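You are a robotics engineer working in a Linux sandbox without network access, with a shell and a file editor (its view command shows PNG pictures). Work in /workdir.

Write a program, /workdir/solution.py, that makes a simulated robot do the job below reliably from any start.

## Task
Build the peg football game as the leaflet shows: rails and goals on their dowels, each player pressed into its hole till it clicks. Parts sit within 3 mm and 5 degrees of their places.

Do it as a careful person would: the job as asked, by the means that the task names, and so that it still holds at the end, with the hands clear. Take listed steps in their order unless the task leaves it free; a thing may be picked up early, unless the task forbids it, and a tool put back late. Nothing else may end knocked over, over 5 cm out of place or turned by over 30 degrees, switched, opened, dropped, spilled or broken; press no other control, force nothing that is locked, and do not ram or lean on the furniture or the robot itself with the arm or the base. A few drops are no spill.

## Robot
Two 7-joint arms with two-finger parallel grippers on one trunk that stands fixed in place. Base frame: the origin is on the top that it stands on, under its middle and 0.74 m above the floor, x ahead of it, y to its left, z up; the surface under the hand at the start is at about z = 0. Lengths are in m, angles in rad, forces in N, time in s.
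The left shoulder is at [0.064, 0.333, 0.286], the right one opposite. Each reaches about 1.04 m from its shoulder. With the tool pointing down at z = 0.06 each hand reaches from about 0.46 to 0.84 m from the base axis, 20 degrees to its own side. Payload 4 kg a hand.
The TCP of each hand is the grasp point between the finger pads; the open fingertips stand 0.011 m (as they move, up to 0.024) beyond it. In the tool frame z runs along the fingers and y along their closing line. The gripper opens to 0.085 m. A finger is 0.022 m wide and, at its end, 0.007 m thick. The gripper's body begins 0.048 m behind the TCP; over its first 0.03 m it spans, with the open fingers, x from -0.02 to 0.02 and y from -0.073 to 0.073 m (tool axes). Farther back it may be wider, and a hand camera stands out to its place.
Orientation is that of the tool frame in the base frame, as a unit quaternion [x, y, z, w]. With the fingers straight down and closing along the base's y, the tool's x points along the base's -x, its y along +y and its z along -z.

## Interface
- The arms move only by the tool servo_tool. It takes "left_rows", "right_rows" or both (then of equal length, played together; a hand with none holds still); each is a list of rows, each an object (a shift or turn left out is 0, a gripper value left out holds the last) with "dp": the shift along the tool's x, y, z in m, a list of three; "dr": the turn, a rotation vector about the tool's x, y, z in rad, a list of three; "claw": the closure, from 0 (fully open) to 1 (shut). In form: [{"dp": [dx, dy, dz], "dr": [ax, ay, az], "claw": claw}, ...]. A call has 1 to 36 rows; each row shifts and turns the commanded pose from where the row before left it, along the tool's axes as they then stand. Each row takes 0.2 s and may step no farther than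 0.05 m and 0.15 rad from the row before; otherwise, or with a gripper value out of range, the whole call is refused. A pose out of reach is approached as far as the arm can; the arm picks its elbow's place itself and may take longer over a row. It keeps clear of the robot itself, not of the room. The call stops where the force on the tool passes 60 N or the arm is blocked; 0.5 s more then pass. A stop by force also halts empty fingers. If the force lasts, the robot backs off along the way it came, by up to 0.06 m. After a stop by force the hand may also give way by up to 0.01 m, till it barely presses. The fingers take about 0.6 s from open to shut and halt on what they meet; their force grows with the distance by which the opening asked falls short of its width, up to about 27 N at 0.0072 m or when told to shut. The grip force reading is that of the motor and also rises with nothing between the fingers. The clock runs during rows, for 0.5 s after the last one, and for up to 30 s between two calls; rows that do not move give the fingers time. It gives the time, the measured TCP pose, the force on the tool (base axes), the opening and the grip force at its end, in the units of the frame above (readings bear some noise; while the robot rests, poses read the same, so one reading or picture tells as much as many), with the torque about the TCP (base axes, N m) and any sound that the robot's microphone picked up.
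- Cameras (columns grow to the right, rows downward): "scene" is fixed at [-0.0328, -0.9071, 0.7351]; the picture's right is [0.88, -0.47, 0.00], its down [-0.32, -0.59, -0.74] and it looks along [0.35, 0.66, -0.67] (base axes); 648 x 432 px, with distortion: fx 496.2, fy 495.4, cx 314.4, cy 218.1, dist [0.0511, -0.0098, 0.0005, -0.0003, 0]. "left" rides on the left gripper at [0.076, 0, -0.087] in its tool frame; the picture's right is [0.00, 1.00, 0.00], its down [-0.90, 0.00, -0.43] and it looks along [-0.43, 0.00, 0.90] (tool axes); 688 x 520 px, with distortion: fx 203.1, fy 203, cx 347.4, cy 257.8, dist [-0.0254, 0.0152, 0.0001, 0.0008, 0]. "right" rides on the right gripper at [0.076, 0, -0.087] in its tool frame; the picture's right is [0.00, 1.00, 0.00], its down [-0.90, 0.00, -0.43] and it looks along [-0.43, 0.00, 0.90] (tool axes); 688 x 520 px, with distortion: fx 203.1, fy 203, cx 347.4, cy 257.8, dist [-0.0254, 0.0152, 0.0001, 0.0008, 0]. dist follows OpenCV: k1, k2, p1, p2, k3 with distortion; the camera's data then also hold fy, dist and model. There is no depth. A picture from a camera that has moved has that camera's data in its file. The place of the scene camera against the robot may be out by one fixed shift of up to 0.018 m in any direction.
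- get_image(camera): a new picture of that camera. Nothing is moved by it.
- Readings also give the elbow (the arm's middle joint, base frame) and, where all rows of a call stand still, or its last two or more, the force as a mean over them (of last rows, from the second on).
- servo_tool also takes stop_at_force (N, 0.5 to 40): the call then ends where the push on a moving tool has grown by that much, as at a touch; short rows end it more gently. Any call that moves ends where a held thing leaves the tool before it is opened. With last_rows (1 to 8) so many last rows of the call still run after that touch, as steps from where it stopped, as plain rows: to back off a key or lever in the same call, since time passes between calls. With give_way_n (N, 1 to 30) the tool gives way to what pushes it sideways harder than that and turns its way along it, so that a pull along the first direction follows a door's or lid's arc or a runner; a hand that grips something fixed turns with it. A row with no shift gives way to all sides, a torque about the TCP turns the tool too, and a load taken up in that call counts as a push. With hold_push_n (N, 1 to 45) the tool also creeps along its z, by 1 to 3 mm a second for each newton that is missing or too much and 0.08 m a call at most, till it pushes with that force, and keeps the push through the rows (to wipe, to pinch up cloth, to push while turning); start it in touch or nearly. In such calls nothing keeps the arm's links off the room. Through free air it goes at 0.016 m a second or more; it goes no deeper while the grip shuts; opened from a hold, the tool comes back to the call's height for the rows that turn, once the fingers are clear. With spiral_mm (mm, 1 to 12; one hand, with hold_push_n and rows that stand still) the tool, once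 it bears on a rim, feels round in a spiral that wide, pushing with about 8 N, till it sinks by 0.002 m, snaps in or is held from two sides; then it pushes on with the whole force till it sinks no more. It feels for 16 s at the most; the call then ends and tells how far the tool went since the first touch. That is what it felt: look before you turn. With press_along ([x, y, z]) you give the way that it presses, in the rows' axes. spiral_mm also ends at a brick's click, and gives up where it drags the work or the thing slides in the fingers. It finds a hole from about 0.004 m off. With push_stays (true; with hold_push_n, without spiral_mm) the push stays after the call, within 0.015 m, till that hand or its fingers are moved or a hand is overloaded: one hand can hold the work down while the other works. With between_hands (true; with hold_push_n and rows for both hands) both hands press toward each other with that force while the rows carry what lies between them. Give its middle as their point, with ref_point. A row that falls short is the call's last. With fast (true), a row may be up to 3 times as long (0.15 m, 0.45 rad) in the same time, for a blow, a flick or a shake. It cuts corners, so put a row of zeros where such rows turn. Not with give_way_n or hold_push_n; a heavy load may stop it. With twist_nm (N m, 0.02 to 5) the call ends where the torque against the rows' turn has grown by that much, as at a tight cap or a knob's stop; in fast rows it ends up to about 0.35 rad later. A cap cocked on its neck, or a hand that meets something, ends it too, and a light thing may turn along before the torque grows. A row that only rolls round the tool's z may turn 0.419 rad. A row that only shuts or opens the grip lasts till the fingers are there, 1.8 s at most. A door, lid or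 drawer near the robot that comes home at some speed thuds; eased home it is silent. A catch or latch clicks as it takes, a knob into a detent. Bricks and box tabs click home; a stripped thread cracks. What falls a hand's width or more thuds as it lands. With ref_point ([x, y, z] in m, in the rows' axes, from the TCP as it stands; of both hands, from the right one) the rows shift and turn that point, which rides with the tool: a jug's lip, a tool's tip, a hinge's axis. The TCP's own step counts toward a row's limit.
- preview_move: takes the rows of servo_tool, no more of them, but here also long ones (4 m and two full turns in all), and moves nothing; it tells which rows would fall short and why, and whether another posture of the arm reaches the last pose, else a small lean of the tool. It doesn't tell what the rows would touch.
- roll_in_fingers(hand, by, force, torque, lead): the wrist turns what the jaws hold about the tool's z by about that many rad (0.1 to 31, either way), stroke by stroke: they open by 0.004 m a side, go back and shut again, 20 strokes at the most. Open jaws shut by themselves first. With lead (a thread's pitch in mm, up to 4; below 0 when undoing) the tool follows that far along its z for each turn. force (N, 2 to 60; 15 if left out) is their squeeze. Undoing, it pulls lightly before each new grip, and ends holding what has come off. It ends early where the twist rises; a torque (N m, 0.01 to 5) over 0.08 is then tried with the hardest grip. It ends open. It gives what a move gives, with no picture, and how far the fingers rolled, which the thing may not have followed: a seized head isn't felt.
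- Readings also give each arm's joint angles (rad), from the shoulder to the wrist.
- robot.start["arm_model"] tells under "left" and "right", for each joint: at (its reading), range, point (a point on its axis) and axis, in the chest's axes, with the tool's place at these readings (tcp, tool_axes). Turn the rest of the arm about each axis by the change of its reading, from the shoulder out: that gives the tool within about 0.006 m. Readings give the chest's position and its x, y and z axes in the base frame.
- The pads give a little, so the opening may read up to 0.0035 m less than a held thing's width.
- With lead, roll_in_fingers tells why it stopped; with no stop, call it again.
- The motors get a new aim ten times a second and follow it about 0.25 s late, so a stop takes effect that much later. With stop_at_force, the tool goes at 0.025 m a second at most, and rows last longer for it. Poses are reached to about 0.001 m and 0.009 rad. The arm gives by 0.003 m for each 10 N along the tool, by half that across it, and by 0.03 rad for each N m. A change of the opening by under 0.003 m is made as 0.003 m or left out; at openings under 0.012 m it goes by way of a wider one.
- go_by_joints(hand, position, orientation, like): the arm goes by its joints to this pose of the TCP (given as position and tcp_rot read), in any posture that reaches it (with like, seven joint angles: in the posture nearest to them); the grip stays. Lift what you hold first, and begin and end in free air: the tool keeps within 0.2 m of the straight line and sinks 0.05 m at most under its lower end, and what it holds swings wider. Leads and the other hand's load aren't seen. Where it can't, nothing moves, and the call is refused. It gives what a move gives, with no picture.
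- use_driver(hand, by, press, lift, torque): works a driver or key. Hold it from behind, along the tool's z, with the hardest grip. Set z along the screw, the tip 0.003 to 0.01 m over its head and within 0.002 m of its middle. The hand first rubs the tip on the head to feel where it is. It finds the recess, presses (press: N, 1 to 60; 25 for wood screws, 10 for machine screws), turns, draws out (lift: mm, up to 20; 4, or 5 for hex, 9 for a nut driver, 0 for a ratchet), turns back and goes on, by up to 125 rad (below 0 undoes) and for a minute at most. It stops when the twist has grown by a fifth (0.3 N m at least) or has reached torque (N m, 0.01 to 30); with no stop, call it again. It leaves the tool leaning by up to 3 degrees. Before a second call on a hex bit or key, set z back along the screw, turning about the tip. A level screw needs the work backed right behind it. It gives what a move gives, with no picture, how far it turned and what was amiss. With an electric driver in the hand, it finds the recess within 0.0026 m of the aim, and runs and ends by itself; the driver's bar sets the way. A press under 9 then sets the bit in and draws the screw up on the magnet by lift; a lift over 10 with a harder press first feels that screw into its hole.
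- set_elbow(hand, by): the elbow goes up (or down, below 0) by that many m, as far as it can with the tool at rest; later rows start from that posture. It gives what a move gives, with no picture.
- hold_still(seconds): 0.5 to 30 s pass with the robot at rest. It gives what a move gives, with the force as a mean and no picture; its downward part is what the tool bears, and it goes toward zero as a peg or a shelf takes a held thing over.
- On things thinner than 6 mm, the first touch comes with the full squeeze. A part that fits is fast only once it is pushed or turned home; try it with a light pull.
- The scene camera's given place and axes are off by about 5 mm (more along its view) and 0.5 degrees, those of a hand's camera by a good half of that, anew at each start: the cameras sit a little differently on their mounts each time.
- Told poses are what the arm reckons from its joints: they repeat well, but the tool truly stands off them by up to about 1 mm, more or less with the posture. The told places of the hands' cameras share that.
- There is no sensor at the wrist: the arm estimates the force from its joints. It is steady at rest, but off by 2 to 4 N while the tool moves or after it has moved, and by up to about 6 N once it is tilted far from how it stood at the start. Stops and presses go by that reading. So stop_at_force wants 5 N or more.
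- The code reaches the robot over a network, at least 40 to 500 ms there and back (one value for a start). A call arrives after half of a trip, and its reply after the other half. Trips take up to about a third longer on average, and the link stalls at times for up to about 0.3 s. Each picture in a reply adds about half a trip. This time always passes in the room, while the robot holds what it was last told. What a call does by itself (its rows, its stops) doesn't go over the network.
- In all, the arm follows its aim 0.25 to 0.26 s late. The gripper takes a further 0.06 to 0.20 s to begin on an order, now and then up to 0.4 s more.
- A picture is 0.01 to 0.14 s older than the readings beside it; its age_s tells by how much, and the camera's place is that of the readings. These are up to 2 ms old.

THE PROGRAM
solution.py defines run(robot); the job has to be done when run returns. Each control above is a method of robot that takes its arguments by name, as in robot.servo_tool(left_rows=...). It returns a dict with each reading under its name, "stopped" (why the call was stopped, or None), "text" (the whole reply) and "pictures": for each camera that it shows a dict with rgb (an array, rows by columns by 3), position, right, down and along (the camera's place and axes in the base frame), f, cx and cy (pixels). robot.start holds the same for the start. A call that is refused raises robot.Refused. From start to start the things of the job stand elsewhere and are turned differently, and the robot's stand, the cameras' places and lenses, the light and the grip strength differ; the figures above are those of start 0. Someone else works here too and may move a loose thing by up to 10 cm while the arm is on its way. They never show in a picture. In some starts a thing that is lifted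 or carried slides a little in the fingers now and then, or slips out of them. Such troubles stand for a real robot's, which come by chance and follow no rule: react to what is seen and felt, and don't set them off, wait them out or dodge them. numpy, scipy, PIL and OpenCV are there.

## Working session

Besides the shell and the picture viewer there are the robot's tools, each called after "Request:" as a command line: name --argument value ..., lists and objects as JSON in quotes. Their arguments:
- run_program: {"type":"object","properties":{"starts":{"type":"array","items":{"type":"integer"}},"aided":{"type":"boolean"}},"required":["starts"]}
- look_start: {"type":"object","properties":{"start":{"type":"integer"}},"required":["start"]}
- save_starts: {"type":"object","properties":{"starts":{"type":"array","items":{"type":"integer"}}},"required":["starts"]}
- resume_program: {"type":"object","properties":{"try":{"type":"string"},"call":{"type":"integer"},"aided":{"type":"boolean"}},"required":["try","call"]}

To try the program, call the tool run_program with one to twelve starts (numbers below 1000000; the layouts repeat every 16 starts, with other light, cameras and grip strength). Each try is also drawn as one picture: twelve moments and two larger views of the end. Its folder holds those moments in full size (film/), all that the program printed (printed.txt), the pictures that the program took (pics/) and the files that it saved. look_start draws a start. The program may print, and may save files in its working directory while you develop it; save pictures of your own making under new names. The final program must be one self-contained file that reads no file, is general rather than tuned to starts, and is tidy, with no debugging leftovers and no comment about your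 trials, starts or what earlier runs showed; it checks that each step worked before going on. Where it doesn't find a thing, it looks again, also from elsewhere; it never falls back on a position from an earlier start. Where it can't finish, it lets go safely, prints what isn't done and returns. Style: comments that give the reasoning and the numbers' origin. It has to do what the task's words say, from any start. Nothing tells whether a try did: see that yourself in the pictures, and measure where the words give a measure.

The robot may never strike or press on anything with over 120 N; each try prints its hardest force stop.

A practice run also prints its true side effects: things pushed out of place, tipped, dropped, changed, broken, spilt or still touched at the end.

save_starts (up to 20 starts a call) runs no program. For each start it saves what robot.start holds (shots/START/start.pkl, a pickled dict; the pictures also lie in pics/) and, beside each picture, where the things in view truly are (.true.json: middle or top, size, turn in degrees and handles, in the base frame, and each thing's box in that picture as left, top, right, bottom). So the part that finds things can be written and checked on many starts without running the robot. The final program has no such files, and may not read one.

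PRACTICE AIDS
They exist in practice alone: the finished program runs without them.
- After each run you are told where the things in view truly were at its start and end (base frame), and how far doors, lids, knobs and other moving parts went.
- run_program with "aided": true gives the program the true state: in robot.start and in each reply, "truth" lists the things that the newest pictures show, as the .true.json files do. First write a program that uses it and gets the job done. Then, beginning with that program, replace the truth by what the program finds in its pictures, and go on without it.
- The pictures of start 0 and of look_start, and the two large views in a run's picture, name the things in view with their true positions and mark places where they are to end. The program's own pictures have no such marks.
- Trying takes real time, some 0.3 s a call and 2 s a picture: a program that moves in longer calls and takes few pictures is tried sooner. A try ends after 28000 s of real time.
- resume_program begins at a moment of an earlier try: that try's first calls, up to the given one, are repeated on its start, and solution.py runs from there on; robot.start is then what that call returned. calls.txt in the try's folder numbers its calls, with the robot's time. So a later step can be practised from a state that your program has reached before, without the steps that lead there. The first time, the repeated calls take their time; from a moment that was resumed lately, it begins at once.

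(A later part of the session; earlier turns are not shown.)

Request:
run_program --starts '[18,19,21,23,25,27,28,30]' --aided true

```text
start 18: the program crashed; ended at 566 s after 468 calls; force stops 0; side effects: football end0 is still touched; picture: runs/011_start18/film.png
truly, at the start (base frame, m): football board middle [0.304, -0.194, 0.016], turned -89.0 degrees; long side rail middle [0.312, 0.176, 0.014], turned -2.0 degrees; short end rail middle [0.309, 0.08, 0.014], turned -2.0 degrees; goal middle [0.375, -0.513, 0.024], turned -1.0 degrees; long side rail middle [0.31, 0.128, 0.014], turned -2.0 degrees; short end rail middle [0.307, 0.027, 0.014], turned -2.0 degrees; goal middle [0.435, -0.513, 0.024], turned -1.0 degrees; red player middle [0.311, -0.59, 0.026], turned -91.0 degrees; red player middle [0.256, -0.589, 0.026], turned -91.0 degrees; red player middle [0.202, -0.537, 0.026], turned -91.0 degrees; red player middle [0.312, -0.538, 0.026], turned -91.0 degrees; red player middle [0.203, -0.433, 0.026], turned -91.0 degrees; red player middle [0.203, -0.485, 0.026], turned -91.0 degrees; blue player middle [0.258, -0.433, 0.026], turned -91.0 degrees; blue player middle [0.257, -0.537, 0.026], turned -91.0 degrees; blue player middle [0.313, -0.486, 0.026], turned -91.0 degrees
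truly, at the end (base frame, m): football board middle [0.304, -0.194, 0.016], turned -89.0 degrees; long side rail middle [0.312, 0.176, 0.014], turned -2.0 degrees; short end rail middle [0.306, -0.353, 0.167], turned 0.0 degrees; goal middle [0.302, -0.057, 0.041], turned -89.0 degrees; long side rail middle [0.31, 0.128, 0.014], turned -2.0 degrees; short end rail middle [0.303, -0.036, 0.031], turned 1.0 degrees; goal middle [0.306, -0.332, 0.041], turned -89.0 degrees; red player middle [0.303, -0.089, 0.033], turned -25.0 degrees; red player middle [0.303, -0.149, 0.033], turned -1.0 degrees; red player middle [0.248, -0.13, 0.033], turned 11.0 degrees; red player middle [0.358, -0.129, 0.034], turned -15.0 degrees; red player middle [0.36, -0.259, 0.034], turned -60.0 degrees; red player middle [0.249, -0.215, 0.033], turned -16.0 degrees; blue player middle [0.359, -0.174, 0.033], turned -15.0 degrees; blue player middle [0.25, -0.26, 0.033], turned -46.0 degrees; blue player middle [0.304, -0.239, 0.032], turned -44.0 degrees
': [0.015, 0.015, 0.043], 'yaw': -15.0, 'tilt': 0, 'foot_top_z': [0.012, 0.055]}, {'name': 'red player', 'centre': [0.36, -0.259, 0.034], 'size': [0.015, 0.015, 0.043], 'yaw': -60.0, 'tilt': 0, 'foot_top_z': [0.012, 0.055]}, {'name': 'red player', 'centre': [0.249, -0.215, 0.033], 'size': [0.015, 0.015, 0.043], 'yaw': -16.0, 'tilt': 1, 'foot_top_z': [0.011, 0.055]}, {'name': 'blue player', 'centre': [0.359, -0.174, 0.033], 'size': [0.015, 0.015, 0.043], 'yaw': -15.0, 'tilt': 1, 'foot_top_z': [0.011, 0.054]}, {'name': 'blue player', 'centre': [0.25, -0.26, 0.033], 'size': [0.015, 0.015, 0.043], 'yaw': -46.0, 'tilt': 1, 'foot_top_z': [0.011, 0.054]}, {'name': 'blue player', 'centre': [0.304, -0.239, 0.032], 'size': [0.015, 0.015, 0.043], 'yaw':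 -44.0, 'tilt': 0, 'foot_top_z': [0.011, 0.054]}]
Traceback (most recent call last):
  File "solution.py", line 1244, in run
    self.fill(place)
    ~~~~~~~~~^^^^^^^
  File "solution.py", line 1219, in fill
    self.put(place, seat, grip, held)
    ~~~~~~~~^^^^^^^^^^^^^^^^^^^^^^^^^
  File "solution.py", line 1127, in put
    arm.settle(shifted(home, (entry + 4 * MM) * UP if attempt == 0 else (left + 5 * MM) * UP), apply(held, shape.joints))
    ~~~~~~~~~~^^^^^^^^^^^^^^^^^^^^^^^^^^^^^^^^^^^^^^^^^^^^^^^^^^^^^^^^^^^^^^^^^^^^^^^^^^^^^^^^^^^^^^^^^^^^^^^^^^^^^^^^^^^
  File "solution.py", line 749, in settle
    self.go([self.aim @ pose(share * rest[:3, 3], share * turn_of(rest))])
    ~~~~~~~^^^^^^^^^^^^^^^^^^^^^^^^^^^^^^^^^^^^^^^^^^^^^^^^^^^^^^^^^^^^^^^
  File "solution.py", line 732, in go
    raise Trouble(f"the {self.name} hand did not arrive: {stopped}")
<run_path>.Trouble: the right hand did not arrive: None

During handling of the above exception, another exception occurred:

Traceback (most recent call last):
  File "solution.py", line 1261, in run
    Builder(robot).run()
    ~~~~~~~~~~~~~~~~~~^^
  File "solution.py", line 1250, in run
    self.arm.go([self.arm.raised(self.arm.aim, 0.2)], gap=FULL_GAP if self.arm.gap < 0.005 else None)  #DEV
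    ~~~~~~~~~~~^^^^^^^^^^^^^^^^^^^^^^^^^^^^^^^^^^^^^^^^^^^^^^^^^^^^^^^^^^^^^^^^^^^^^^^^^^^^^^^^^^^^^^
  File "solution.py", line 732, in go
    raise Trouble(f"the {self.name} hand did not arrive: {stopped}")
<run_path>.Trouble: the right hand did not arrive: None

start 19: the program ran to its end; ended at 910 s after 531 calls; force stops 0; side effects: none; picture: runs/011_start19/film.png
truly, at the start (base frame, m): football board middle [0.283, -0.214, 0.016], turned -87.0 degrees; long side rail middle [0.31, 0.174, 0.014], turned 3.0 degrees; short end rail middle [0.295, 0.058, 0.014], turned 2.0 degrees; goal middle [0.377, -0.51, 0.024], turned 0.0 degrees; long side rail middle [0.312, 0.126, 0.014], turned 3.0 degrees; short end rail middle [0.317, 0.025, 0.014], turned 3.0 degrees; goal middle [0.437, -0.51, 0.024], turned 0.0 degrees; red player middle [0.315, -0.588, 0.026], turned -90.0 degrees; red player middle [0.26, -0.588, 0.026], turned -90.0 degrees; red player middle [0.205, -0.536, 0.026], turned -90.0 degrees; red player middle [0.315, -0.536, 0.026], turned -90.0 degrees; red player middle [0.205, -0.432, 0.026], turned -90.0 degrees; red player middle [0.205, -0.484, 0.026], turned -90.0 degrees; blue player middle [0.26, -0.432, 0.026], turned -90.0 degrees; blue player middle [0.26, -0.536, 0.026], turned -90.0 degrees; blue player middle [0.315, -0.484, 0.026], turned -90.0 degrees
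truly, at the end (base frame, m): football board middle [0.181, -0.219, 0.016], turned -65.0 degrees; long side rail middle [0.31, 0.174, 0.014], turned 3.0 degrees; short end rail middle [0.301, -0.101, 0.025], turned -143.0 degrees; goal middle [0.123, -0.094, 0.041], turned 115.0 degrees; long side rail middle [0.312, 0.126, 0.014], turned 3.0 degrees; short end rail middle [0.289, -0.073, 0.025], turned 28.0 degrees; goal middle [0.239, -0.345, 0.041], turned -65.0 degrees; red player middle [0.137, -0.124, 0.033], turned 25.0 degrees; red player middle [0.162, -0.178, 0.033], turned 23.0 degrees; red player middle [0.104, -0.183, 0.033], turned 40.0 degrees; red player middle [0.203, -0.136, 0.034], turned 9.0 degrees; red player middle [0.258, -0.255, 0.033], turned -20.0 degrees; red player middle [0.14, -0.26, 0.033], turned 11.0 degrees; blue player middle [0.123, -0.224, 0.033], turned 11.0 degrees; blue player middle [0.159, -0.301, 0.034], turned -20.0 degrees; blue player middle [0.2, -0.26, 0.034], turned -20.0 degrees
5458714 1.0
the end rail at (158, 0) mm on the board: no grip reaches both a end rail and its place
[483 792s p127] facing 1.000842 0.32018352 -1.0
[483 792s p127] facing 1.000842 0.32018352 -1.0
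[485 800s p128] facing 0.19137278 0.25500128 1.0
[485 800s p128] facing 0.19137278 0.25500128 1.0
[490 815s p130] facing 0.3041236 0.07554686 1.0
[490 815s p130] facing 0.3041236 0.07554686 1.0
the end rail at (158, 0) mm on the board: no grip reaches both a end rail and its place
[496 836s p133] facing 0.30954725 0.07145743 1.0
[496 836s p133] facing 0.30954725 0.07145743 1.0
[503 858s p136] facing 0.93070227 0.43109497 -1.0
[503 858s p136] facing 0.93070227 0.43109497 -1.0
the end rail at (158, 0) mm on the board: no grip reaches both a end rail and its place
[507 877s p137] plan the side rail at (0, -103) mm on the board left 0.72 [313.46 173.43   3.62] grip [ 0.   0.  26.8] 0.0 headings [  2. -87.]
the side rail at (0, -103) mm on the board: the board is not where it was
[510 883s p138] plan the side rail at (0, -103) mm on the board left 0.02 [313.46 173.43   3.62] grip [ 0.   0.  26.8] 0.0 headings [  2. -87.]
the side rail at (0, -103) mm on the board: the board is not where it was
[513 886s p139] plan the side rail at (0, -103) mm on the board left 0.02 [313.46 173.43   3.62] grip [ 0.   0.  26.8] 0.0 headings [  2. -87.]
the side rail at (0, -103) mm on the board: the board is not where it was
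[516 889s p140] plan the side rail at (0, -103) mm on the board left 0.02 [313.46 173.43   3.62] grip [ 0.   0.  26.8] 0.0 headings [  2. -87.]
the side rail at (0, -103) mm on the board: the board is not where it was
[519 892s p141] plan the side rail at (0, 103) mm on the board left 0.03 [313.46 173.43   3.62] grip [ 0.   0.  26.8] 0.0 headings [  2. -87.]
the side rail at (0, 103) mm on the board: the board is not where it was
[522 895s p142] plan the side rail at (0, 103) mm on the board left 0.03 [313.46 173.43   3.62] grip [ 0.   0.  26.8] 0.0 headings [  2. -87.]
the side rail at (0, 103) mm on the board: the board is not where it was
[525 898s p143] plan the side rail at (0, 103) mm on the board left 0.03 [313.46 173.43   3.62] grip [ 0.   0.  26.8] 0.0 headings [  2. -87.]
the side rail at (0, 103) mm on the board: the board is not where it was
[528 901s p144] plan the side rail at (0, 103) mm on the board left 0.03 [313.46 173.43   3.62] grip [ 0.   0.  26.8] 0.0 headings [  2. -87.]
the side rail at (0, 103) mm on the board: the board is not where it was

start 21: the program ran to its end; ended at 589 s after 527 calls; force stops 0; side effects: none; picture: runs/011_start21/film.png
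truly, at the start (base frame, m): football board middle [0.295, -0.162, 0.016], turned -176.0 degrees; long side rail middle [0.325, 0.179, 0.014], turned -2.0 degrees; short end rail middle [0.322, 0.083, 0.014], turned -2.0 degrees; goal middle [0.377, -0.497, 0.024], turned -1.0 degrees; long side rail middle [0.323, 0.131, 0.014], turned -2.0 degrees; short end rail middle [0.32, 0.03, 0.014], turned -2.0 degrees; goal middle [0.437, -0.497, 0.024], turned -1.0 degrees; red player middle [0.314, -0.574, 0.026], turned -91.0 degrees; red player middle [0.259, -0.574, 0.026], turned -91.0 degrees; red player middle [0.205, -0.521, 0.026], turned -91.0 degrees; red player middle [0.315, -0.522, 0.026], turned -91.0 degrees; red player middle [0.206, -0.417, 0.026], turned -91.0 degrees; red player middle [0.205, -0.469, 0.026], turned -91.0 degrees; blue player middle [0.261, -0.418, 0.026], turned -91.0 degrees; blue player middle [0.26, -0.522, 0.026], turned -91.0 degrees; blue player middle [0.315, -0.47, 0.026], turned -91.0 degrees
truly, at the end (base frame, m): football board middle [0.295, -0.162, 0.016], turned -176.0 degrees; long side rail middle [0.302, -0.264, 0.031], turned 4.0 degrees; short end rail middle [0.137, -0.172, 0.031], turned 94.0 degrees; goal middle [0.157, -0.171, 0.041], turned -176.0 degrees; long side rail middle [0.288, -0.059, 0.031], turned 4.0 degrees; short end rail middle [0.453, -0.152, 0.031], turned 94.0 degrees; goal middle [0.432, -0.154, 0.041], turned -176.0 degrees; red player middle [0.4, -0.155, 0.033], turned -12.0 degrees; red player middle [0.363, -0.213, 0.033], turned -27.0 degrees; red player middle [0.356, -0.103, 0.033], turned 2.0 degrees; red player middle [0.34, -0.159, 0.033], turned -26.0 degrees; red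 player middle [0.233, -0.221, 0.033], turned -26.0 degrees; red player middle [0.272, -0.108, 0.033], turned 2.0 degrees; blue player middle [0.311, -0.105, 0.034], turned -12.0 degrees; blue player middle [0.25, -0.165, 0.034], turned -12.0 degrees; blue player middle [0.226, -0.111, 0.033], turned -12.0 degrees
[-0.   -0.02  1.05] [ 0.   -0.21  0.06] 0.84 41 14.1
[449 494s p102] settled 3 0.54
[450 498s p102] stage 1 [ 0.15  0.   -1.61] [ 2.5 -2.8  0.9] False [0.54, 0.27, -0.02]
[453 499s p103] seat [-0.21  0.08 -0.01] [-0.   -0.11  0.07] 0.84 51
[455 500s p103] pressing pose [90.  8.] 0.16
[457 504s p103] pressed [-0.09 -1.03  1.16] [ 0.6 -2.5  2. ] False
[459 505s p103] pressing pose [75. 30.] 2.24
[461 510s p103] pressed [ 0.01  0.82 -0.56] [ 2.6 -2.9  3.9] False
[463 510s p103] plan the side rail at (0, -103) mm on the board right 0.07 [322.14 129.97   4.02] grip [ 0.   0.  26.8] 0.0 headings [-2.  4.]
[465 514s p104] confirm [0.51 1.25 0.  ] 0.95 99
[467 516s p105] confirm [ 1.65 -0.2   0.  ] 1.0 86
[468 517s p105] settled 1 0.44
[470 519s p106] both [-0.52  0.22  1.06] 0.95 1.0 [323.78 131.24   5.08] [0.09 0.1  0.  ]
[471 520s p106] settled 1 0.73
[472 521s p106] gripped 14.1 [ 0.6 -0.7  1.3] [-0.87  0.33 26.22]
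[475 524s p107] in hand [ 0.01 -0.63 -0.32] [ 0.   -0.3  -0.25] 0.83 50 14.1
[477 525s p108] in hand [-0.03 -0.03  0.63] [ 0.   -1.21  0.04] 0.77 46 14.1
[482 529s p108] settled 4 1.03
[483 534s p108] stage 1 [ 0.43 -0.14 -0.13] [ 2.  -2.9  2.6] False [0.31, 0.27, 0.19]
[486 535s p109] seat [-0.08  0.29  0.24] [-0.    0.02  0.14] 0.76 53
[488 536s p109] pressing pose [0. 0.] 0.03
[490 541s p109] pressed [0.01 0.45 0.02] [ 0.7 -0.5  3.4] False
[492 542s p109] pressing pose [0. 0.] 0.05
[494 547s p109] pressed [-0.83 -0.42 -0.08] [ 0.1 -1.2  3.7] False
[496 548s p109] plan the side rail at (0, 103) mm on the board right 0.12 [323.75 177.82   4.3 ] grip [ 2.12  0.   28.11] 8.0 headings [-2.  4.]
[498 550s p110] confirm [0.56 1.1  0.  ] 0.95 99
[500 552s p111] confirm [1.36 0.59 0.  ] 0.99 87
[500 552s p111] settled 0 1.05
[502 554s p112] both [-0.51 -0.44  0.77] 0.94 0.91 [325.16 179.06   5.08] [0.05 0.14 0.  ]
[502 554s p112] settled 0 0.97
[503 555s p112] gripped 14.1 [ 1.4 -3.4  1.5] [ 0.75  0.15 27.47]
[506 561s p113] in hand [ 0.   -0.26 -0.44] [ 0.   -0.23 -0.09] 0.79 44 14.1
[508 562s p114] in hand [ 0.03 -0.05  0.15] [0.   0.16 0.06] 0.82 46 14.1
[513 567s p114] settled 4 1.12
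[514 571s p114] stage 1 [0.55 0.07 0.13] [ 1.6 -1.   2.3] False [0.25, 0.16, 0.21]
[517 573s p115] seat [-0.32 -0.05  0.73] [-0.    0.28 -0.13] 0.79 55
[519 574s p115] pressing pose [0. 0.] 0.01
[521 579s p115] pressed [-0.21  0.07  0.09] [ 1.8 -1.9  1.3] False
[523 580s p115] pressing pose [15. 22.] 1.28
[525 585s p115] pressed [-0.19 -0.91 -0.28] [ 3.9 -1.2  3.1] False

start 23: the program ran to its end; ended at 665 s after 556 calls; force stops 0; side effects: none; picture: runs/011_start23/film.png
truly, at the start (base frame, m): football board middle [0.287, -0.199, 0.016], turned 77.0 degrees; long side rail middle [0.33, 0.182, 0.014], turned 0.0 degrees; short end rail middle [0.33, 0.085, 0.014], turned 0.0 degrees; goal middle [0.377, -0.51, 0.024], turned 0.0 degrees; long side rail middle [0.33, 0.134, 0.014], turned 0.0 degrees; short end rail middle [0.33, 0.033, 0.014], turned 0.0 degrees; goal middle [0.437, -0.51, 0.024], turned 0.0 degrees; red player middle [0.315, -0.588, 0.026], turned -90.0 degrees; red player middle [0.26, -0.588, 0.026], turned -90.0 degrees; red player middle [0.205, -0.536, 0.026], turned -90.0 degrees; red player middle [0.315, -0.536, 0.026], turned -90.0 degrees; red player middle [0.205, -0.432, 0.026], turned -90.0 degrees; red player middle [0.205, -0.484, 0.026], turned -90.0 degrees; blue player middle [0.26, -0.432, 0.026], turned -90.0 degrees; blue player middle [0.26, -0.536, 0.026], turned -90.0 degrees; blue player middle [0.315, -0.484, 0.026], turned -90.0 degrees
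truly, at the end (base frame, m): football board middle [0.286, -0.199, 0.016], turned 77.0 degrees; long side rail middle [0.386, -0.223, 0.031], turned -103.0 degrees; short end rail middle [0.322, -0.045, 0.031], turned -13.0 degrees; goal middle [0.317, -0.065, 0.041], turned 77.0 degrees; long side rail middle [0.186, -0.176, 0.031], turned -103.0 degrees; short end rail middle [0.25, -0.353, 0.031], turned -13.0 degrees; goal middle [0.436, -0.51, 0.024], turned 0.0 degrees; red player middle [0.263, -0.301, 0.033], turned -43.0 degrees; red player middle [0.344, -0.192, 0.033], turned -12.0 degrees; red player middle [0.276, -0.243, 0.033], turned -13.0 degrees; red player middle [0.325, -0.275, 0.033], turned -28.0 degrees; red player middle [0.247, -0.123, 0.033], turned -13.0 degrees; red player middle [0.218, -0.25, 0.033], turned -12.0 degrees; blue player middle [0.335, -0.231, 0.033], turned -27.0 degrees; blue player middle [0.297, -0.155, 0.033], turned -1.0 degrees; blue player middle [0.31, -0.097, 0.034], turned -12.0 degrees
w left hand would fall short: row 2, 3 (row 2: the arm would meet the other arm; short by 0.048 m and 0.017 rad; no clear posture reaches the last pose from here; it does with the tool turned by [-0.244, 0.07, 0.0] rad about the base axes)
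[540 645s p129] preview left hand would fall short: row 3, 4 (row 3: the arm would meet the robot's body; short by 0.019 m and 0.122 rad; no clear posture reaches the last pose from here; it does with the tool turned by [-0.244, 0.07, 0.0] rad about the base axes)
[541 645s p129] preview left hand would fall short: row 4, 5 (row 4: the arm would meet the robot's body; short by 0.017 m and 0.192 rad; no clear posture reaches the last pose from here; it does with the tool turned by [-0.227, 0.122, 0.0] rad about the base axes)
[542 645s p129] preview left hand would fall short: row 2, 3 (row 2: the arm would meet the other arm; short by 0.063 m and 0.175 rad; no clear posture reaches the last pose from here; it does with the tool turned by [-0.07, 0.244, 0.017] rad about the base axes)
[543 645s p129] preview left hand would fall short: row 2, 3, 4 (row 2: the arm would meet the other arm; short by 0.041 m and 0.209 rad; no clear posture reaches the last pose from here; it does with the tool turned by [-0.367, 0.367, 0.0] rad about the base axes)
[544 645s p129] preview left hand would fall short: row 2, 3 (row 2: the arm would meet the other arm; short by 0.01 m and 0.035 rad; another posture of the arm reaches the last pose)
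[545 645s p129] preview left hand would fall short: row 2, 3 (row 2: the arm would meet the other arm; short by 0.019 m and 0.07 rad; no clear posture reaches the last pose from here; it does with the tool turned by [-0.227, 0.122, 0.0] rad about the base axes)
[546 645s p129] preview left hand would fall short: row 3, 4 (row 3: the arm would meet the robot's body; short by 0.015 m and 0.105 rad; no clear posture reaches the last pose from here; it does with the tool turned by [-0.244, 0.07, -0.035] rad about the base axes)
[547 645s p129] preview left hand would fall short: row 3, 4 (row 3: the arm would meet the robot's body; short by 0.019 m and 0.175 rad; no clear posture reaches the last pose from here; it does with the tool turned by [-0.175, 0.175, -0.052] rad about the base axes)
[548 645s p129] pressing pose [0. 8.] 0.4
[550 653s p129] pressed [ 0.68 -0.23  1.13] [ 1.7 -0.8  0.5] False
[552 654s p129] pressing pose [0. 0.] 0.06
[554 659s p129] pressed [0.36 0.02 0.  ] [ 1.4 -0.5  1. ] False

start 25: the program ran to its end; ended at 773 s after 580 calls; force stops 0; side effects: none; picture: runs/011_start25/film.png
truly, at the start (base frame, m): football board middle [0.282, -0.153, 0.016], turned 172.0 degrees; long side rail middle [0.33, 0.182, 0.014], turned 0.0 degrees; short end rail middle [0.372, 0.085, 0.014], turned -1.0 degrees; goal middle [0.377, -0.51, 0.024], turned 0.0 degrees; long side rail middle [0.33, 0.134, 0.014], turned 0.0 degrees; short end rail middle [0.33, 0.033, 0.014], turned 0.0 degrees; goal middle [0.437, -0.51, 0.024], turned 0.0 degrees; red player middle [0.315, -0.588, 0.026], turned -90.0 degrees; red player middle [0.26, -0.588, 0.026], turned -90.0 degrees; red player middle [0.205, -0.536, 0.026], turned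 -90.0 degrees; red player middle [0.315, -0.536, 0.026], turned -90.0 degrees; red player middle [0.205, -0.432, 0.026], turned -90.0 degrees; red player middle [0.205, -0.484, 0.026], turned -90.0 degrees; blue player middle [0.26, -0.432, 0.026], turned -90.0 degrees; blue player middle [0.26, -0.536, 0.026], turned -90.0 degrees; blue player middle [0.315, -0.484, 0.026], turned -90.0 degrees
truly, at the end (base frame, m): football board middle [0.282, -0.152, 0.016], turned 172.0 degrees; long side rail middle [0.267, -0.254, 0.031], turned -8.0 degrees; short end rail middle [0.126, -0.129, 0.031], turned 82.0 degrees; goal middle [0.146, -0.132, 0.041], turned 172.0 degrees; long side rail middle [0.298, -0.05, 0.031], turned -8.0 degrees; short end rail middle [0.439, -0.176, 0.031], turned 81.0 degrees; goal middle [0.419, -0.172, 0.041], turned 171.0 degrees; red player middle [0.386, -0.168, 0.032], turned -23.0 degrees; red player middle [0.339, -0.216, 0.033], turned -23.0 degrees; red player middle [0.355, -0.107, 0.033], turned 6.0 degrees; red player middle [0.327, -0.159, 0.033], turned -9.0 degrees; red player middle [0.21, -0.197, 0.033], turned -23.0 degrees; red player middle [0.271, -0.095, 0.033], turned 6.0 degrees; blue player middle [0.311, -0.1, 0.034], turned -22.0 degrees; blue player middle [0.238, -0.146, 0.033], turned 6.0 degrees; blue player middle [0.179, -0.137, 0.033], turned -7.0 degrees
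07] stage 1 [ 0.39 -0.9  -0.89] [ 0.4  2.  -1.3] False [-0.04, 0.0, 0.16]
[508 669s p108] seat [ 0.15 -0.35 -0.24] [ 0.   -0.04  0.13] 0.6 34
[510 671s p108] pressing pose [75.  0.] 0.01
[512 676s p108] pressed [-0.22  0.57 -0.71] [-1.2  1.  -0.3] False
[514 677s p108] pressing pose [75. 22.] 1.49
[516 682s p108] pressed [ 0.3   0.03 -0.98] [-0.5  1.5  3.6] False
[518 684s p108] plan the side rail at (0, -103) mm on the board right 0.09 [326.08 133.9    5.84] grip [ 0.   0.  26.8] 0.0 headings [-0. -9.]
[520 688s p109] confirm [ 4.07 -0.48  0.  ] 0.98 101
[522 690s p110] confirm [0.12 0.52 0.  ] 1.0 82
[522 690s p110] settled 0 0.66
[524 692s p111] both [ 0.15 -0.32  0.04] 0.98 1.0 [330.42 133.63   5.89] [-0.01  0.19  0.  ]
[524 692s p111] settled 0 0.44
[525 694s p111] gripped 13.899999999999999 [-0.7  1.4 -0.5] [-0.1   0.38 26.51]
[528 698s p112] in hand [-0.07  0.12 -2.74] [-0.    0.08  0.02] 0.95 53 13.899999999999999
[530 700s p113] in hand [0.03 0.23 0.34] [-0.   -0.24  0.01] 0.93 51 13.899999999999999
[532 702s p113] settled 2 0.53
[533 707s p113] stage 1 [ 0.48  0.22 -0.34] [-1.8  1.4 -2.4] False [-0.05, -0.14, -0.02]
[536 709s p114] seat [ 0.12 -0.15  0.6 ] [0.   0.2  0.07] 0.88 60
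[538 711s p114] pressing pose [0. 0.] 0.03
[540 716s p114] pressed [-0.64 -0.35 -0.39] [-1.2  0.3 -0.3] False
[542 717s p114] pressing pose [0. 0.] 0.05
[544 723s p114] pressed [ 0.58  0.44 -0.29] [-0.9  0.4 -0.7] False
[546 724s p114] plan the side rail at (0, 103) mm on the board right 0.14 [326.45 182.     5.67] grip [ 2.12  0.   28.11] 8.0 headings [-0. -9.]
[548 727s p115] confirm [ 4.23 -0.7   0.  ] 0.97 100
[550 729s p116] confirm [-0.33  0.76  0.  ] 1.0 86
[551 730s p116] settled 1 0.54
[553 732s p117] both [ 0.03 -0.39  0.23] 0.92 0.93 [330.38 181.67   5.9 ] [0.04 0.2  0.  ]
[555 735s p117] settled 2 0.42
[556 736s p117] gripped 13.899999999999999 [-0.3  1.5 -1.2] [ 1.64 -0.03 28.25]
[559 741s p118] in hand [ 0.02 -0.03 -1.05] [ 0.   -0.27 -0.19] 0.85 47 13.899999999999999
[561 743s p119] in hand [-0.02  0.53  0.18] [-0.   -1.15  0.14] 0.67 37 13.899999999999999
[566 748s p119] settled 4 0.87
[567 752s p119] stage 1 [-0.15 -0.1   0.5 ] [-0.9  1.4 -1.5] False [0.05, -0.19, 0.15]
[570 755s p120] seat [-0.01 -0.27  0.26] [ 0.    0.07 -0.1 ] 0.77 54
[572 756s p120] pressing pose [0. 0.] 0.02
[574 761s p120] pressed [-0.55  0.04  0.73] [-1.1  1.5 -0.1] False
[576 762s p120] pressing pose [45. 22.] 1.73
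[578 769s p120] pressed [0.01 0.36 0.85] [-1.   1.2 -0.6] False

start 27: the program ran to its end; ended at 585 s after 517 calls; force stops 0; side effects: none; picture: runs/011_start27/film.png
truly, at the start (base frame, m): football board middle [0.261, 0.076, 0.016], turned -179.0 degrees; long side rail middle [0.296, 0.488, 0.014], turned 0.0 degrees; short end rail middle [0.296, 0.392, 0.014], turned 0.0 degrees; goal middle [0.377, -0.21, 0.024], turned 0.0 degrees; long side rail middle [0.296, 0.44, 0.014], turned 0.0 degrees; short end rail middle [0.296, 0.339, 0.014], turned 0.0 degrees; goal middle [0.437, -0.21, 0.024], turned 0.0 degrees; red player middle [0.315, -0.288, 0.026], turned -90.0 degrees; red player middle [0.26, -0.288, 0.026], turned -90.0 degrees; red player middle [0.205, -0.236, 0.026], turned -90.0 degrees; red player middle [0.315, -0.236, 0.026], turned -90.0 degrees; red player middle [0.205, -0.132, 0.026], turned -90.0 degrees; red player middle [0.205, -0.184, 0.026], turned -90.0 degrees; blue player middle [0.26, -0.132, 0.026], turned -90.0 degrees; blue player middle [0.26, -0.236, 0.026], turned -90.0 degrees; blue player middle [0.315, -0.184, 0.026], turned -90.0 degrees
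truly, at the end (base frame, m): football board middle [0.261, 0.076, 0.016], turned -178.0 degrees; long side rail middle [0.264, -0.026, 0.031], turned 2.0 degrees; short end rail middle [0.419, 0.08, 0.031], turned -88.0 degrees; goal middle [0.123, 0.073, 0.041], turned -178.0 degrees; long side rail middle [0.258, 0.18, 0.031], turned 1.0 degrees; short end rail middle [0.103, 0.072, 0.031], turned -88.0 degrees; goal middle [0.398, 0.08, 0.041], turned -178.0 degrees; red player middle [0.197, 0.02, 0.033], turned -88.0 degrees; red player middle [0.324, 0.133, 0.034], turned -58.0 degrees; red player middle [0.327, 0.023, 0.033], turned -58.0 degrees; red player middle [0.239, 0.131, 0.033], turned -73.0 degrees; red player middle [0.306, 0.077, 0.033], turned -58.0 degrees; red player middle [0.366, 0.079, 0.033], turned -59.0 degrees; blue player middle [0.279, 0.132, 0.033], turned -74.0 degrees; blue player middle [0.242, 0.021, 0.034], turned -58.0 degrees; blue player middle [0.194, 0.129, 0.034], turned -76.0 degrees
ettled 2 0.41
[439 478s p101] stage 1 [-0.36  0.16 -0.86] [ 1.1 -0.9  1.3] False [0.47, -0.04, 0.1]
[442 479s p102] seat [ 0.22  0.27 -0.19] [-0.   -0.14 -0.04] 0.86 57
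[444 480s p102] pressing pose [285.  15.] 0.57
[446 485s p102] pressed [ 0.75 -1.32 -1.02] [ 1.3 -0.3  3.2] False
[448 486s p102] pressing pose [330.   0.] 0.11
[450 492s p102] pressed [-0.87 -0.08 -1.18] [-0.8 -1.   1.1] False
[452 492s p102] plan the side rail at (0, -103) mm on the board left 0.09 [299.69 442.73   3.56] grip [ 2.12  0.   28.11] 8.0 headings [-1.  2.]
[454 498s p103] confirm [-4.16 -3.75  0.  ] 1.0 88
[456 500s p104] confirm [0.11 1.13 0.  ] 1.0 90
[457 501s p104] settled 1 0.51
[459 503s p105] both [-0.73 -0.33  1.86] 0.99 0.99 [294.92 439.78   5.42] [-0.01  0.08  0.  ]
[460 504s p105] settled 1 0.3
[461 505s p105] gripped 14.0 [ 1.1  0.3 -0.5] [ 1.76  0.25 28.02]
[464 509s p106] in hand [-0.03 -0.21 -0.68] [ 0.   -0.32  0.  ] 0.82 40 14.0
[466 511s p107] in hand [-0.05 -0.04 -0.19] [ 0.   -1.01  0.01] 0.73 36 14.0
[471 515s p107] settled 4 1.21
[472 519s p107] stage 1 [-0.    0.15  0.14] [-0.5  0.9  0.7] False [-0.11, -0.31, -0.26]
[475 521s p108] seat [0.61 0.1  0.81] [-0.    0.26  0.03] 0.74 52
[477 522s p108] pressing pose [0. 0.] 0.01
[479 527s p108] pressed [ 0.38  0.38 -0.93] [0.8 0.  1.1] False
[481 528s p108] pressing pose [300.  15.] 0.8
[483 533s p108] pressed [-0.59 -0.64 -0.57] [ 0.2 -1.4  0.3] False
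[486 537s p109] found side rail [294.6  489.29   4.11] 0 1.0
[487 537s p109] plan the side rail at (0, 103) mm on the board left 0.1 [294.6  489.29   4.11] grip [ 0.   0.  26.8] 0.0 headings [-0.  2.]
[489 545s p110] confirm [-0.78 -1.61  0.  ] 0.95 101
[491 547s p111] confirm [1.43 0.21 0.  ] 1.0 84
[492 548s p111] settled 1 1.08
[494 550s p112] both [-0.32 -0.03  0.77] 0.96 1.0 [294.93 487.86   4.88] [0.06 0.11 0.  ]
[494 550s p112] settled 0 0.65
[495 550s p112] gripped 14.0 [ 0.8 -1.8  0.2] [-0.11  0.63 27.32]
[498 556s p113] in hand [ 0.01 -0.13  0.52] [ 0.   -0.26  0.07] 0.9 45 14.0
[500 557s p114] in hand [-0.01  0.04  0.47] [-0.   -0.91  0.06] 0.84 42 14.0
[503 560s p114] settled 3 0.55
[504 564s p114] stage 1 [-0.05 -0.12 -0.27] [-1.4  1.   1.4] False [0.25, -0.01, -0.25]
[507 566s p115] seat [ 0.02 -0.36  0.52] [ 0.    0.16 -0.05] 0.66 45
[509 567s p115] pressing pose [0. 0.] 0.03
[511 572s p115] pressed [ 0.13  0.67 -0.84] [0.1 1.8 0.4] False
[513 573s p115] pressing pose [0. 0.] 0.07
[515 578s p115] pressed [ 0.04  0.17 -0.54] [ 0.3 -0.5  1.5] False

start 28: the program ran to its end; ended at 897 s after 686 calls; force stops 1, the hardest at 60 N; side effects: none; picture: runs/011_start28/film.png
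truly, at the start (base frame, m): football board middle [0.333, -0.191, 0.016], turned -85.0 degrees; long side rail middle [0.33, 0.182, 0.014], turned 0.0 degrees; short end rail middle [0.33, 0.085, 0.014], turned 0.0 degrees; goal middle [0.377, -0.51, 0.024], turned 0.0 degrees; long side rail middle [0.33, 0.134, 0.014], turned 0.0 degrees; short end rail middle [0.33, 0.033, 0.014], turned 0.0 degrees; goal middle [0.437, -0.51, 0.024], turned 0.0 degrees; red player middle [0.315, -0.588, 0.026], turned -90.0 degrees; red player middle [0.26, -0.588, 0.026], turned -90.0 degrees; red player middle [0.205, -0.536, 0.026], turned -90.0 degrees; red player middle [0.315, -0.536, 0.026], turned -90.0 degrees; red player middle [0.205, -0.432, 0.026], turned -90.0 degrees; red player middle [0.205, -0.484, 0.026], turned -90.0 degrees; blue player middle [0.26, -0.432, 0.026], turned -90.0 degrees; blue player middle [0.26, -0.536, 0.026], turned -90.0 degrees; blue player middle [0.315, -0.484, 0.026], turned -90.0 degrees
truly, at the end (base frame, m): football board middle [0.333, -0.192, 0.016], turned -85.0 degrees; long side rail middle [0.436, -0.183, 0.031], turned 95.0 degrees; short end rail middle [0.347, -0.35, 0.031], turned 5.0 degrees; goal middle [0.321, -0.056, 0.041], turned -85.0 degrees; long side rail middle [0.231, -0.202, 0.031], turned 95.0 degrees; short end rail middle [0.32, -0.035, 0.031], turned 5.0 degrees; goal middle [0.344, -0.33, 0.041], turned 95.0 degrees; red player middle [0.324, -0.088, 0.033], turned 5.0 degrees; red player middle [0.329, -0.148, 0.033], turned 2.0 degrees; red player middle [0.28, -0.217, 0.033], turned 4.0 degrees; red player middle [0.383, -0.123, 0.032], turned -11.0 degrees; red player middle [0.394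, -0.253, 0.034], turned -8.0 degrees; red player middle [0.273, -0.132, 0.033], turned -11.0 degrees; blue player middle [0.277, -0.177, 0.033], turned -9.0 degrees; blue player middle [0.284, -0.262, 0.033], turned -40.0 degrees; blue player middle [0.342, -0.297, 0.033], turned -55.0 degrees
eadings [-0. 95.]
[604 781s p129] confirm [-7.19  1.31  0.  ] 1.0 105
[606 784s p130] confirm [0.77 0.15 0.  ] 0.95 115
[607 785s p130] settled 1 0.32
[609 787s p131] both [ 0.19 -0.02  1.02] 0.96 0.91 [329.67 133.93   5.12] [0.05 0.1  0.  ]
[610 789s p131] settled 1 0.81
[611 791s p131] gripped 14.0 [-0.5  2.2  2. ] [ 2.57 -0.66 29.72]
[614 796s p132] in hand [0.09 0.09 0.51] [-0.    0.38 -0.1 ] 0.82 49 14.0
[616 798s p133] in hand [0.09 0.18 1.05] [-0.    0.5  -0.01] 0.82 45 14.0
[621 803s p133] settled 4 1.17
[622 805s p133] stage 1 [ 0.04  0.16 13.84] [0.6 0.1 0.8] False [0.05, 0.05, 0.15]
[624 806s p134] in hand [ 0.11 -0.15  2.16] [ 0.   -0.35 -0.19] 0.84 49 14.0
[628 810s p134] settled 4 0.37
[629 812s p134] stage 1 [ 0.17  0.19 14.15] [-0.3  0.6  0.3] False [-0.24, -0.11, 0.13]
[631 813s p135] in hand [0.08 0.43 1.58] [-0.   -0.59  0.06] 0.82 50 14.0
[632 814s p135] settled 1 0.27
[633 818s p135] stage 1 [ 0.15  0.1  -0.52] [0.6 0.7 1.4] False [-0.37, 0.06, 0.08]
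[636 821s p136] seat [ 0.42  0.15 -0.06] [-0.    0.21  0.01] 0.87 67
[638 822s p136] pressing pose [90.  0.] 0.02
[640 827s p136] pressed [ 0.5   0.18 -0.61] [-0.7  1.1  2.2] False
[642 828s p136] pressing pose [15. 15.] 0.74
[644 834s p136] pressed [-0.77 -0.16 -0.45] [-1.3 -0.2  0.6] False
[646 836s p136] plan the side rail at (0, 103) mm on the board right 0.22 [325.41 184.43   2.78] grip [ 2.12  0.   28.11] 8.0 headings [-0. 95.]
[648 841s p137] confirm [ 2.33 -2.78  0.  ] 0.95 98
[650 844s p138] confirm [1.94 0.37 0.  ] 0.94 89
[650 844s p138] settled 0 0.19
[652 846s p139] both [-0.07 -0.2   1.72] 0.93 0.9 [329.62 181.82   4.5 ] [0.14 0.09 0.  ]
[653 848s p139] settled 1 0.95
[654 849s p139] gripped 14.0 [ 0.3  0.8 -0.6] [ 2.1  -0.52 28.88]
[657 854s p140] in hand [0.01 0.23 0.4 ] [-0.   -0.49  0.04] 0.75 42 14.0
[659 856s p141] in hand [-0.06 -0.07 -0.46] [ 0.   -1.37  0.  ] 0.76 42 14.0
[664 861s p141] settled 4 1.04
[665 863s p141] stage 1 [ 0.09 -0.39 14.05] [-0.4  1.7  1.3] False [-0.59, -0.06, 0.11]
[667 864s p142] in hand [-0.11 -0.11 -0.98] [ 0.   -1.25  0.02] 0.73 40 14.0
[672 870s p142] settled 4 0.87
[673 874s p142] stage 1 [ 0.07 -0.04 -0.91] [-0.6 -0.8  2.3] False [0.09, -0.18, 0.2]
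[676 876s p143] seat [-0.18 -0.17  0.35] [ 0.   -0.02 -0.25] 0.67 48
[678 877s p143] pressing pose [90.  0.] 0.05
[680 883s p143] pressed [ 0.08 -0.57  0.16] [-0.1 -0.1  1.8] False
[682 885s p143] pressing pose [90.  0.] 0.11
[684 891s p143] pressed [ 1.07  1.68 -0.04] [ 1.   0.2 -0.3] False

start 30: the program ran to its end; ended at 838 s after 642 calls; force stops 0; side effects: none; picture: runs/011_start30/film.png
truly, at the start (base frame, m): football board middle [0.313, -0.191, 0.016], turned -89.0 degrees; long side rail middle [0.326, 0.179, 0.014], turned 0.0 degrees; short end rail middle [0.326, 0.082, 0.014], turned 0.0 degrees; goal middle [0.377, -0.51, 0.024], turned 0.0 degrees; long side rail middle [0.326, 0.131, 0.014], turned 0.0 degrees; short end rail middle [0.325, 0.03, 0.014], turned 0.0 degrees; goal middle [0.437, -0.51, 0.024], turned 0.0 degrees; red player middle [0.315, -0.588, 0.026], turned -90.0 degrees; red player middle [0.26, -0.588, 0.026], turned -90.0 degrees; red player middle [0.205, -0.536, 0.026], turned -90.0 degrees; red player middle [0.315, -0.536, 0.026], turned -90.0 degrees; red player middle [0.205, -0.432, 0.026], turned -90.0 degrees; red player middle [0.205, -0.484, 0.026], turned -90.0 degrees; blue player middle [0.26, -0.432, 0.026], turned -90.0 degrees; blue player middle [0.26, -0.536, 0.026], turned -90.0 degrees; blue player middle [0.315, -0.484, 0.026], turned -90.0 degrees
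truly, at the end (base frame, m): football board middle [0.313, -0.189, 0.016], turned -90.0 degrees; long side rail middle [0.211, -0.19, 0.041], turned -90.0 degrees; short end rail middle [0.311, -0.019, 0.031], turned 10.0 degrees; goal middle [0.311, -0.051, 0.041], turned 91.0 degrees; long side rail middle [0.416, -0.188, 0.031], turned -90.0 degrees; short end rail middle [0.314, -0.347, 0.031], turned 1.0 degrees; goal middle [0.314, -0.327, 0.041], turned -90.0 degrees; red player middle [0.312, -0.084, 0.033], turned 0.0 degrees; red player middle [0.312, -0.144, 0.033], turned -3.0 degrees; red player middle [0.257, -0.124, 0.033], turned 16.0 degrees; red player middle [0.367, -0.123, 0.032], turned -14.0 degrees; red player middle [0.368, -0.253, 0.033], turned -59.0 degrees; red player middle [0.258, -0.209, 0.033], turned -15.0 degrees; blue player middle [0.258, -0.254, 0.033], turned -59.0 degrees; blue player middle [0.368, -0.208, 0.033], turned -44.0 degrees; blue player middle [0.313, -0.234, 0.033], turned -43.0 degrees
in hand [-0.    0.18  1.76] [-0.   -0.58  0.17] 0.66 33 14.0
[574 725s p122] settled 4 0.86
[575 727s p122] stage 1 [-0.49  0.13  8.78] [-0.6 -3.   2.3] False [0.24, -0.05, -0.01]
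[576 734s p122] spiral stopped in row 3 (left hand): it sank and bears again, or is held from two sides; the commanded pose is now the measured one None
[576 734s p122] after spiral [-3.39 -0.27  8.68]
[578 736s p123] in hand [-0.06  0.01 -2.54] [-0.    0.28  0.21] 0.72 36 14.0
[583 740s p123] settled 4 0.56
[584 742s p123] stage 1 [ 0.15 -0.43  9.36] [ 1.  -1.1  3.6] False [0.01, 0.19, 0.29]
[585 759s p123] spiral None None
[585 759s p123] after spiral [1.05 2.47 7.96]
[586 761s p123] stage 2 [1.55 2.47 7.96] [ 0.2 -0.1  0.7] False
[589 763s p124] seat [0.98 0.65 0.97] [-0.   -0.29 -0.09] 0.46 33
[591 764s p124] pressing pose [270.   0.] 0.01
[593 768s p124] pressed [-0.23  0.43 18.28] [ 0.5 -0.1  5.7] False
[595 769s p124] pressing pose [270.   0.] 0.0
[597 775s p124] pressed [ 0.24 -0.88  3.58] [-0.1  1.   2.4] False
[599 776s p124] plan the side rail at (0, 103) mm on the board left 0.03 [324.43 128.7    4.07] grip [ 0.   0.  26.8] 0.0 headings [ -0. -90.]
[601 780s p125] confirm [1.18 1.4  0.  ] 0.95 97
[603 783s p126] confirm [ 0.83 -0.15  0.  ] 1.0 83
[604 784s p126] settled 1 0.43
[606 786s p127] both [-0.23  0.31  0.77] 0.95 0.98 [326.21 130.26   4.84] [0.08 0.1  0.  ]
[607 787s p127] settled 1 0.85
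[608 788s p127] gripped 14.0 [ 1.5 -0.7  2.1] [-0.38 -0.61 27.66]
[611 794s p128] in hand [ 0.01 -0.26  0.2 ] [ 0.   -0.27 -0.02] 0.94 47 14.0
[613 796s p129] in hand [-0.02 -0.13 -0.6 ] [ 0.   -0.29 -0.02] 0.75 38 14.0
[617 800s p129] settled 4 0.48
[618 802s p129] stage 1 [-0.4   0.17 13.88] [-1.6  0.1  3.1] False [0.09, -0.13, 0.05]
[620 803s p130] in hand [-0.01  0.04  2.61] [-0.   -1.41  0.06] 0.92 46 14.0
[623 806s p130] settled 3 0.27
[624 808s p130] stage 1 [ 0.24 -0.47 14.36] [ 1.3 -0.6  2.3] False [-0.09, 0.25, 0.07]
[626 809s p131] in hand [-0.04  0.04  2.13] [-0.   -1.67  0.06] 0.86 43 14.0
[627 810s p131] settled 1 0.31
[628 814s p131] stage 1 [-0.45 -0.29  2.01] [-0.2 -2.9  0.3] False [0.17, -0.01, 0.02]
[629 816s p131] stage 2 [ 0.15 -0.49 -0.69] [-1.6 -0.4  9.4] False
[632 818s p132] seat [-0.44  0.52  0.15] [-0.   -0.04  0.04] 0.73 51
[634 819s p132] pressing pose [270.   0.] 0.02
[636 824s p132] pressed [ 0.41  0.32 -0.15] [ 1.1 -0.2  1.7] False
[638 825s p132] pressing pose [270. -10.] 0.26
[640 831s p132] pressed [ 1.72 -0.15  1.8 ] [-0.5  0.9  3.3] False
```

```bash
cd /workdir; for d in runs/011_*; do echo "== $d $(ls $d/pics 2>/dev/null | wc -l) pics, $(stat -c %y $d/printed.txt | cut -c12-19)"; grep -v "^\[" $d/printed.txt | cut -c1-200 | uniq -c | head -14; grep "HEARD\|stopped \|LOST\|NOT IN" $d/printed.txt | cut -c1-200; done; du -sh runs
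```

```text
== runs/011_start18 228 pics, 17:07:40
      1 the goal at (137.5, 0) mm on the board: the goal faces the other way
      1 the end rail at (158, 0) mm on the board: the right hand did not arrive: stopped in row 4 (right hand): the held thing left the tool; the commanded pose is now the measured one
      1 the end rail at (158, 0) mm on the board: the right hand did not arrive: None
      1 Traceback (most recent call last):
      1   File "solution.py", line 1244, in run
      1     self.fill(place)
      1     ~~~~~~~~~^^^^^^^
      1   File "solution.py", line 1219, in fill
      1     self.put(place, seat, grip, held)
      1     ~~~~~~~~^^^^^^^^^^^^^^^^^^^^^^^^^
      1   File "solution.py", line 1127, in put
      1     arm.settle(shifted(home, (entry + 4 * MM) * UP if attempt == 0 else (left + 5 * MM) * UP), apply(held, shape.joints))
      1     ~~~~~~~~~~^^^^^^^^^^^^^^^^^^^^^^^^^^^^^^^^^^^^^^^^^^^^^^^^^^^^^^^^^^^^^^^^^^^^^^^^^^^^^^^^^^^^^^^^^^^^^^^^^^^^^^^^^^^
      1   File "solution.py", line 749, in settle
[413 476s p96] spiral stopped in row 3 (right hand): it sank and bears again, or is held from two sides; the commanded pose is now the measured one None
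[437 502s p100] stopped stopped in row 4 (right hand): the held thing left the tool; the commanded pose is now the measured one None
the end rail at (158, 0) mm on the board: the right hand did not arrive: stopped in row 4 (right hand): the held thing left the tool; the commanded pose is now the measured one
[437 502s p100] LOST OR STUCK 0.0 [0.37 0.03 0.13] [{'name': 'football board', 'centre': [0.304, -0.194, 0.016], 'size': [0.33, 0.22, 0.032], 'yaw': -89.0, 'tilt': 0, 'foot_top_z': [0.0, 0.032]}, {'na
[467 564s p111] LOST OR STUCK 0.014 [ 0.37 -0.35  0.06] [{'name': 'football board', 'centre': [0.304, -0.194, 0.016], 'size': [0.33, 0.22, 0.032], 'yaw': -89.0, 'tilt': 0, 'foot_top_z': [0.0, 0.032]},
== runs/011_start19 296 pics, 17:14:45
      1 the goal at (-137.5, 0) mm on the board: the goal faces the other way
      1 the goal at (137.5, 0) mm on the board: the goal faces the other way
      1 the end rail at (-158, 0) mm on the board: the right hand did not arrive: stopped in row 26 (right hand): the held thing left the tool; the commanded pose is now the measured one
      1 the end rail at (-158, 0) mm on the board: the board is not where it was
      2 the end rail at (-158, 0) mm on the board: no grip reaches both a end rail and its place
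      4 the end rail at (158, 0) mm on the board: no grip reaches both a end rail and its place
      4 the side rail at (0, -103) mm on the board: the board is not where it was
      4 the side rail at (0, 103) mm on the board: the board is not where it was
[410 572s p95] stopped stopped in row 26 (right hand): the held thing left the tool; the commanded pose is now the measured one None
the end rail at (-158, 0) mm on the board: the right hand did not arrive: stopped in row 26 (right hand): the held thing left the tool; the commanded pose is now the measured one
[410 572s p95] LOST OR STUCK 0.0 [ 0.36 -0.05  0.12] [{'name': 'football board', 'centre': [0.181, -0.219, 0.016], 'size': [0.33, 0.22, 0.032], 'yaw': -65.0, 'tilt': 0, 'foot_top_z': [0.0, 0.032]}, {'
[425 588s p100] LOST OR STUCK 0.014 [ 0.21 -0.06  0.13] [{'name': 'football board', 'centre': [0.181, -0.219, 0.016], 'size': [0.33, 0.22, 0.032], 'yaw': -65.0, 'tilt': 0, 'foot_top_z': [0.0, 0.032]},
[428 595s p101] HEARD thud
== runs/011_start21 236 pics, 17:08:28
      1 the goal at (137.5, 0) mm on the board: the goal faces the other way
== runs/011_start23 264 pics, 17:10:34
      4 the goal at (-137.5, 0) mm on the board: the goal faces the other way
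[30 63s p10] spiral stopped in row 3 (right hand): it sank and bears again, or is held from two sides; the commanded pose is now the measured one None
[534 643s p128] spiral stopped in row 3 (left hand): it sank and bears again, or is held from two sides; the commanded pose is now the measured one None
== runs/011_start25 246 pics, 17:12:04
      2 the goal at (-137.5, 0) mm on the board: the goal faces the other way
== runs/011_start27 236 pics, 17:08:22
      1 the goal at (137.5, 0) mm on the board: the goal faces the other way
== runs/011_start28 292 pics, 17:14:32
      2 the red player at (-65, -55) mm on the board: the red player is not where it was
      1 the red player at (20, -55) mm on the board: the red player is not where it was
      1 the goal at (-137.5, 0) mm on the board: the goal faces the other way
      1 the goal at (-137.5, 0) mm on the board: the goal moved
      1 the goal at (-137.5, 0) mm on the board: the goal is not where it was
[377 457s p75] stopped stopped in row 1 (right hand): the force on the tool passed its limit at 60 N (the readings are from after the stop); the commanded pose is now the measured one snap
[589 761s p127] spiral stopped in row 3 (right hand): it sank and bears again, or is held from two sides; the commanded pose is now the measured one None
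== runs/011_start30 270 pics, 17:14:38
      1 the goal at (137.5, 0) mm on the board: the goal faces the other way
[504 630s p109] spiral stopped in row 3 (left hand): it sank and bears again, or is held from two sides; the commanded pose is now the measured one None
[576 734s p122] spiral stopped in row 3 (left hand): it sank and bears again, or is held from two sides; the commanded pose is now the measured one None
602M	runs
```

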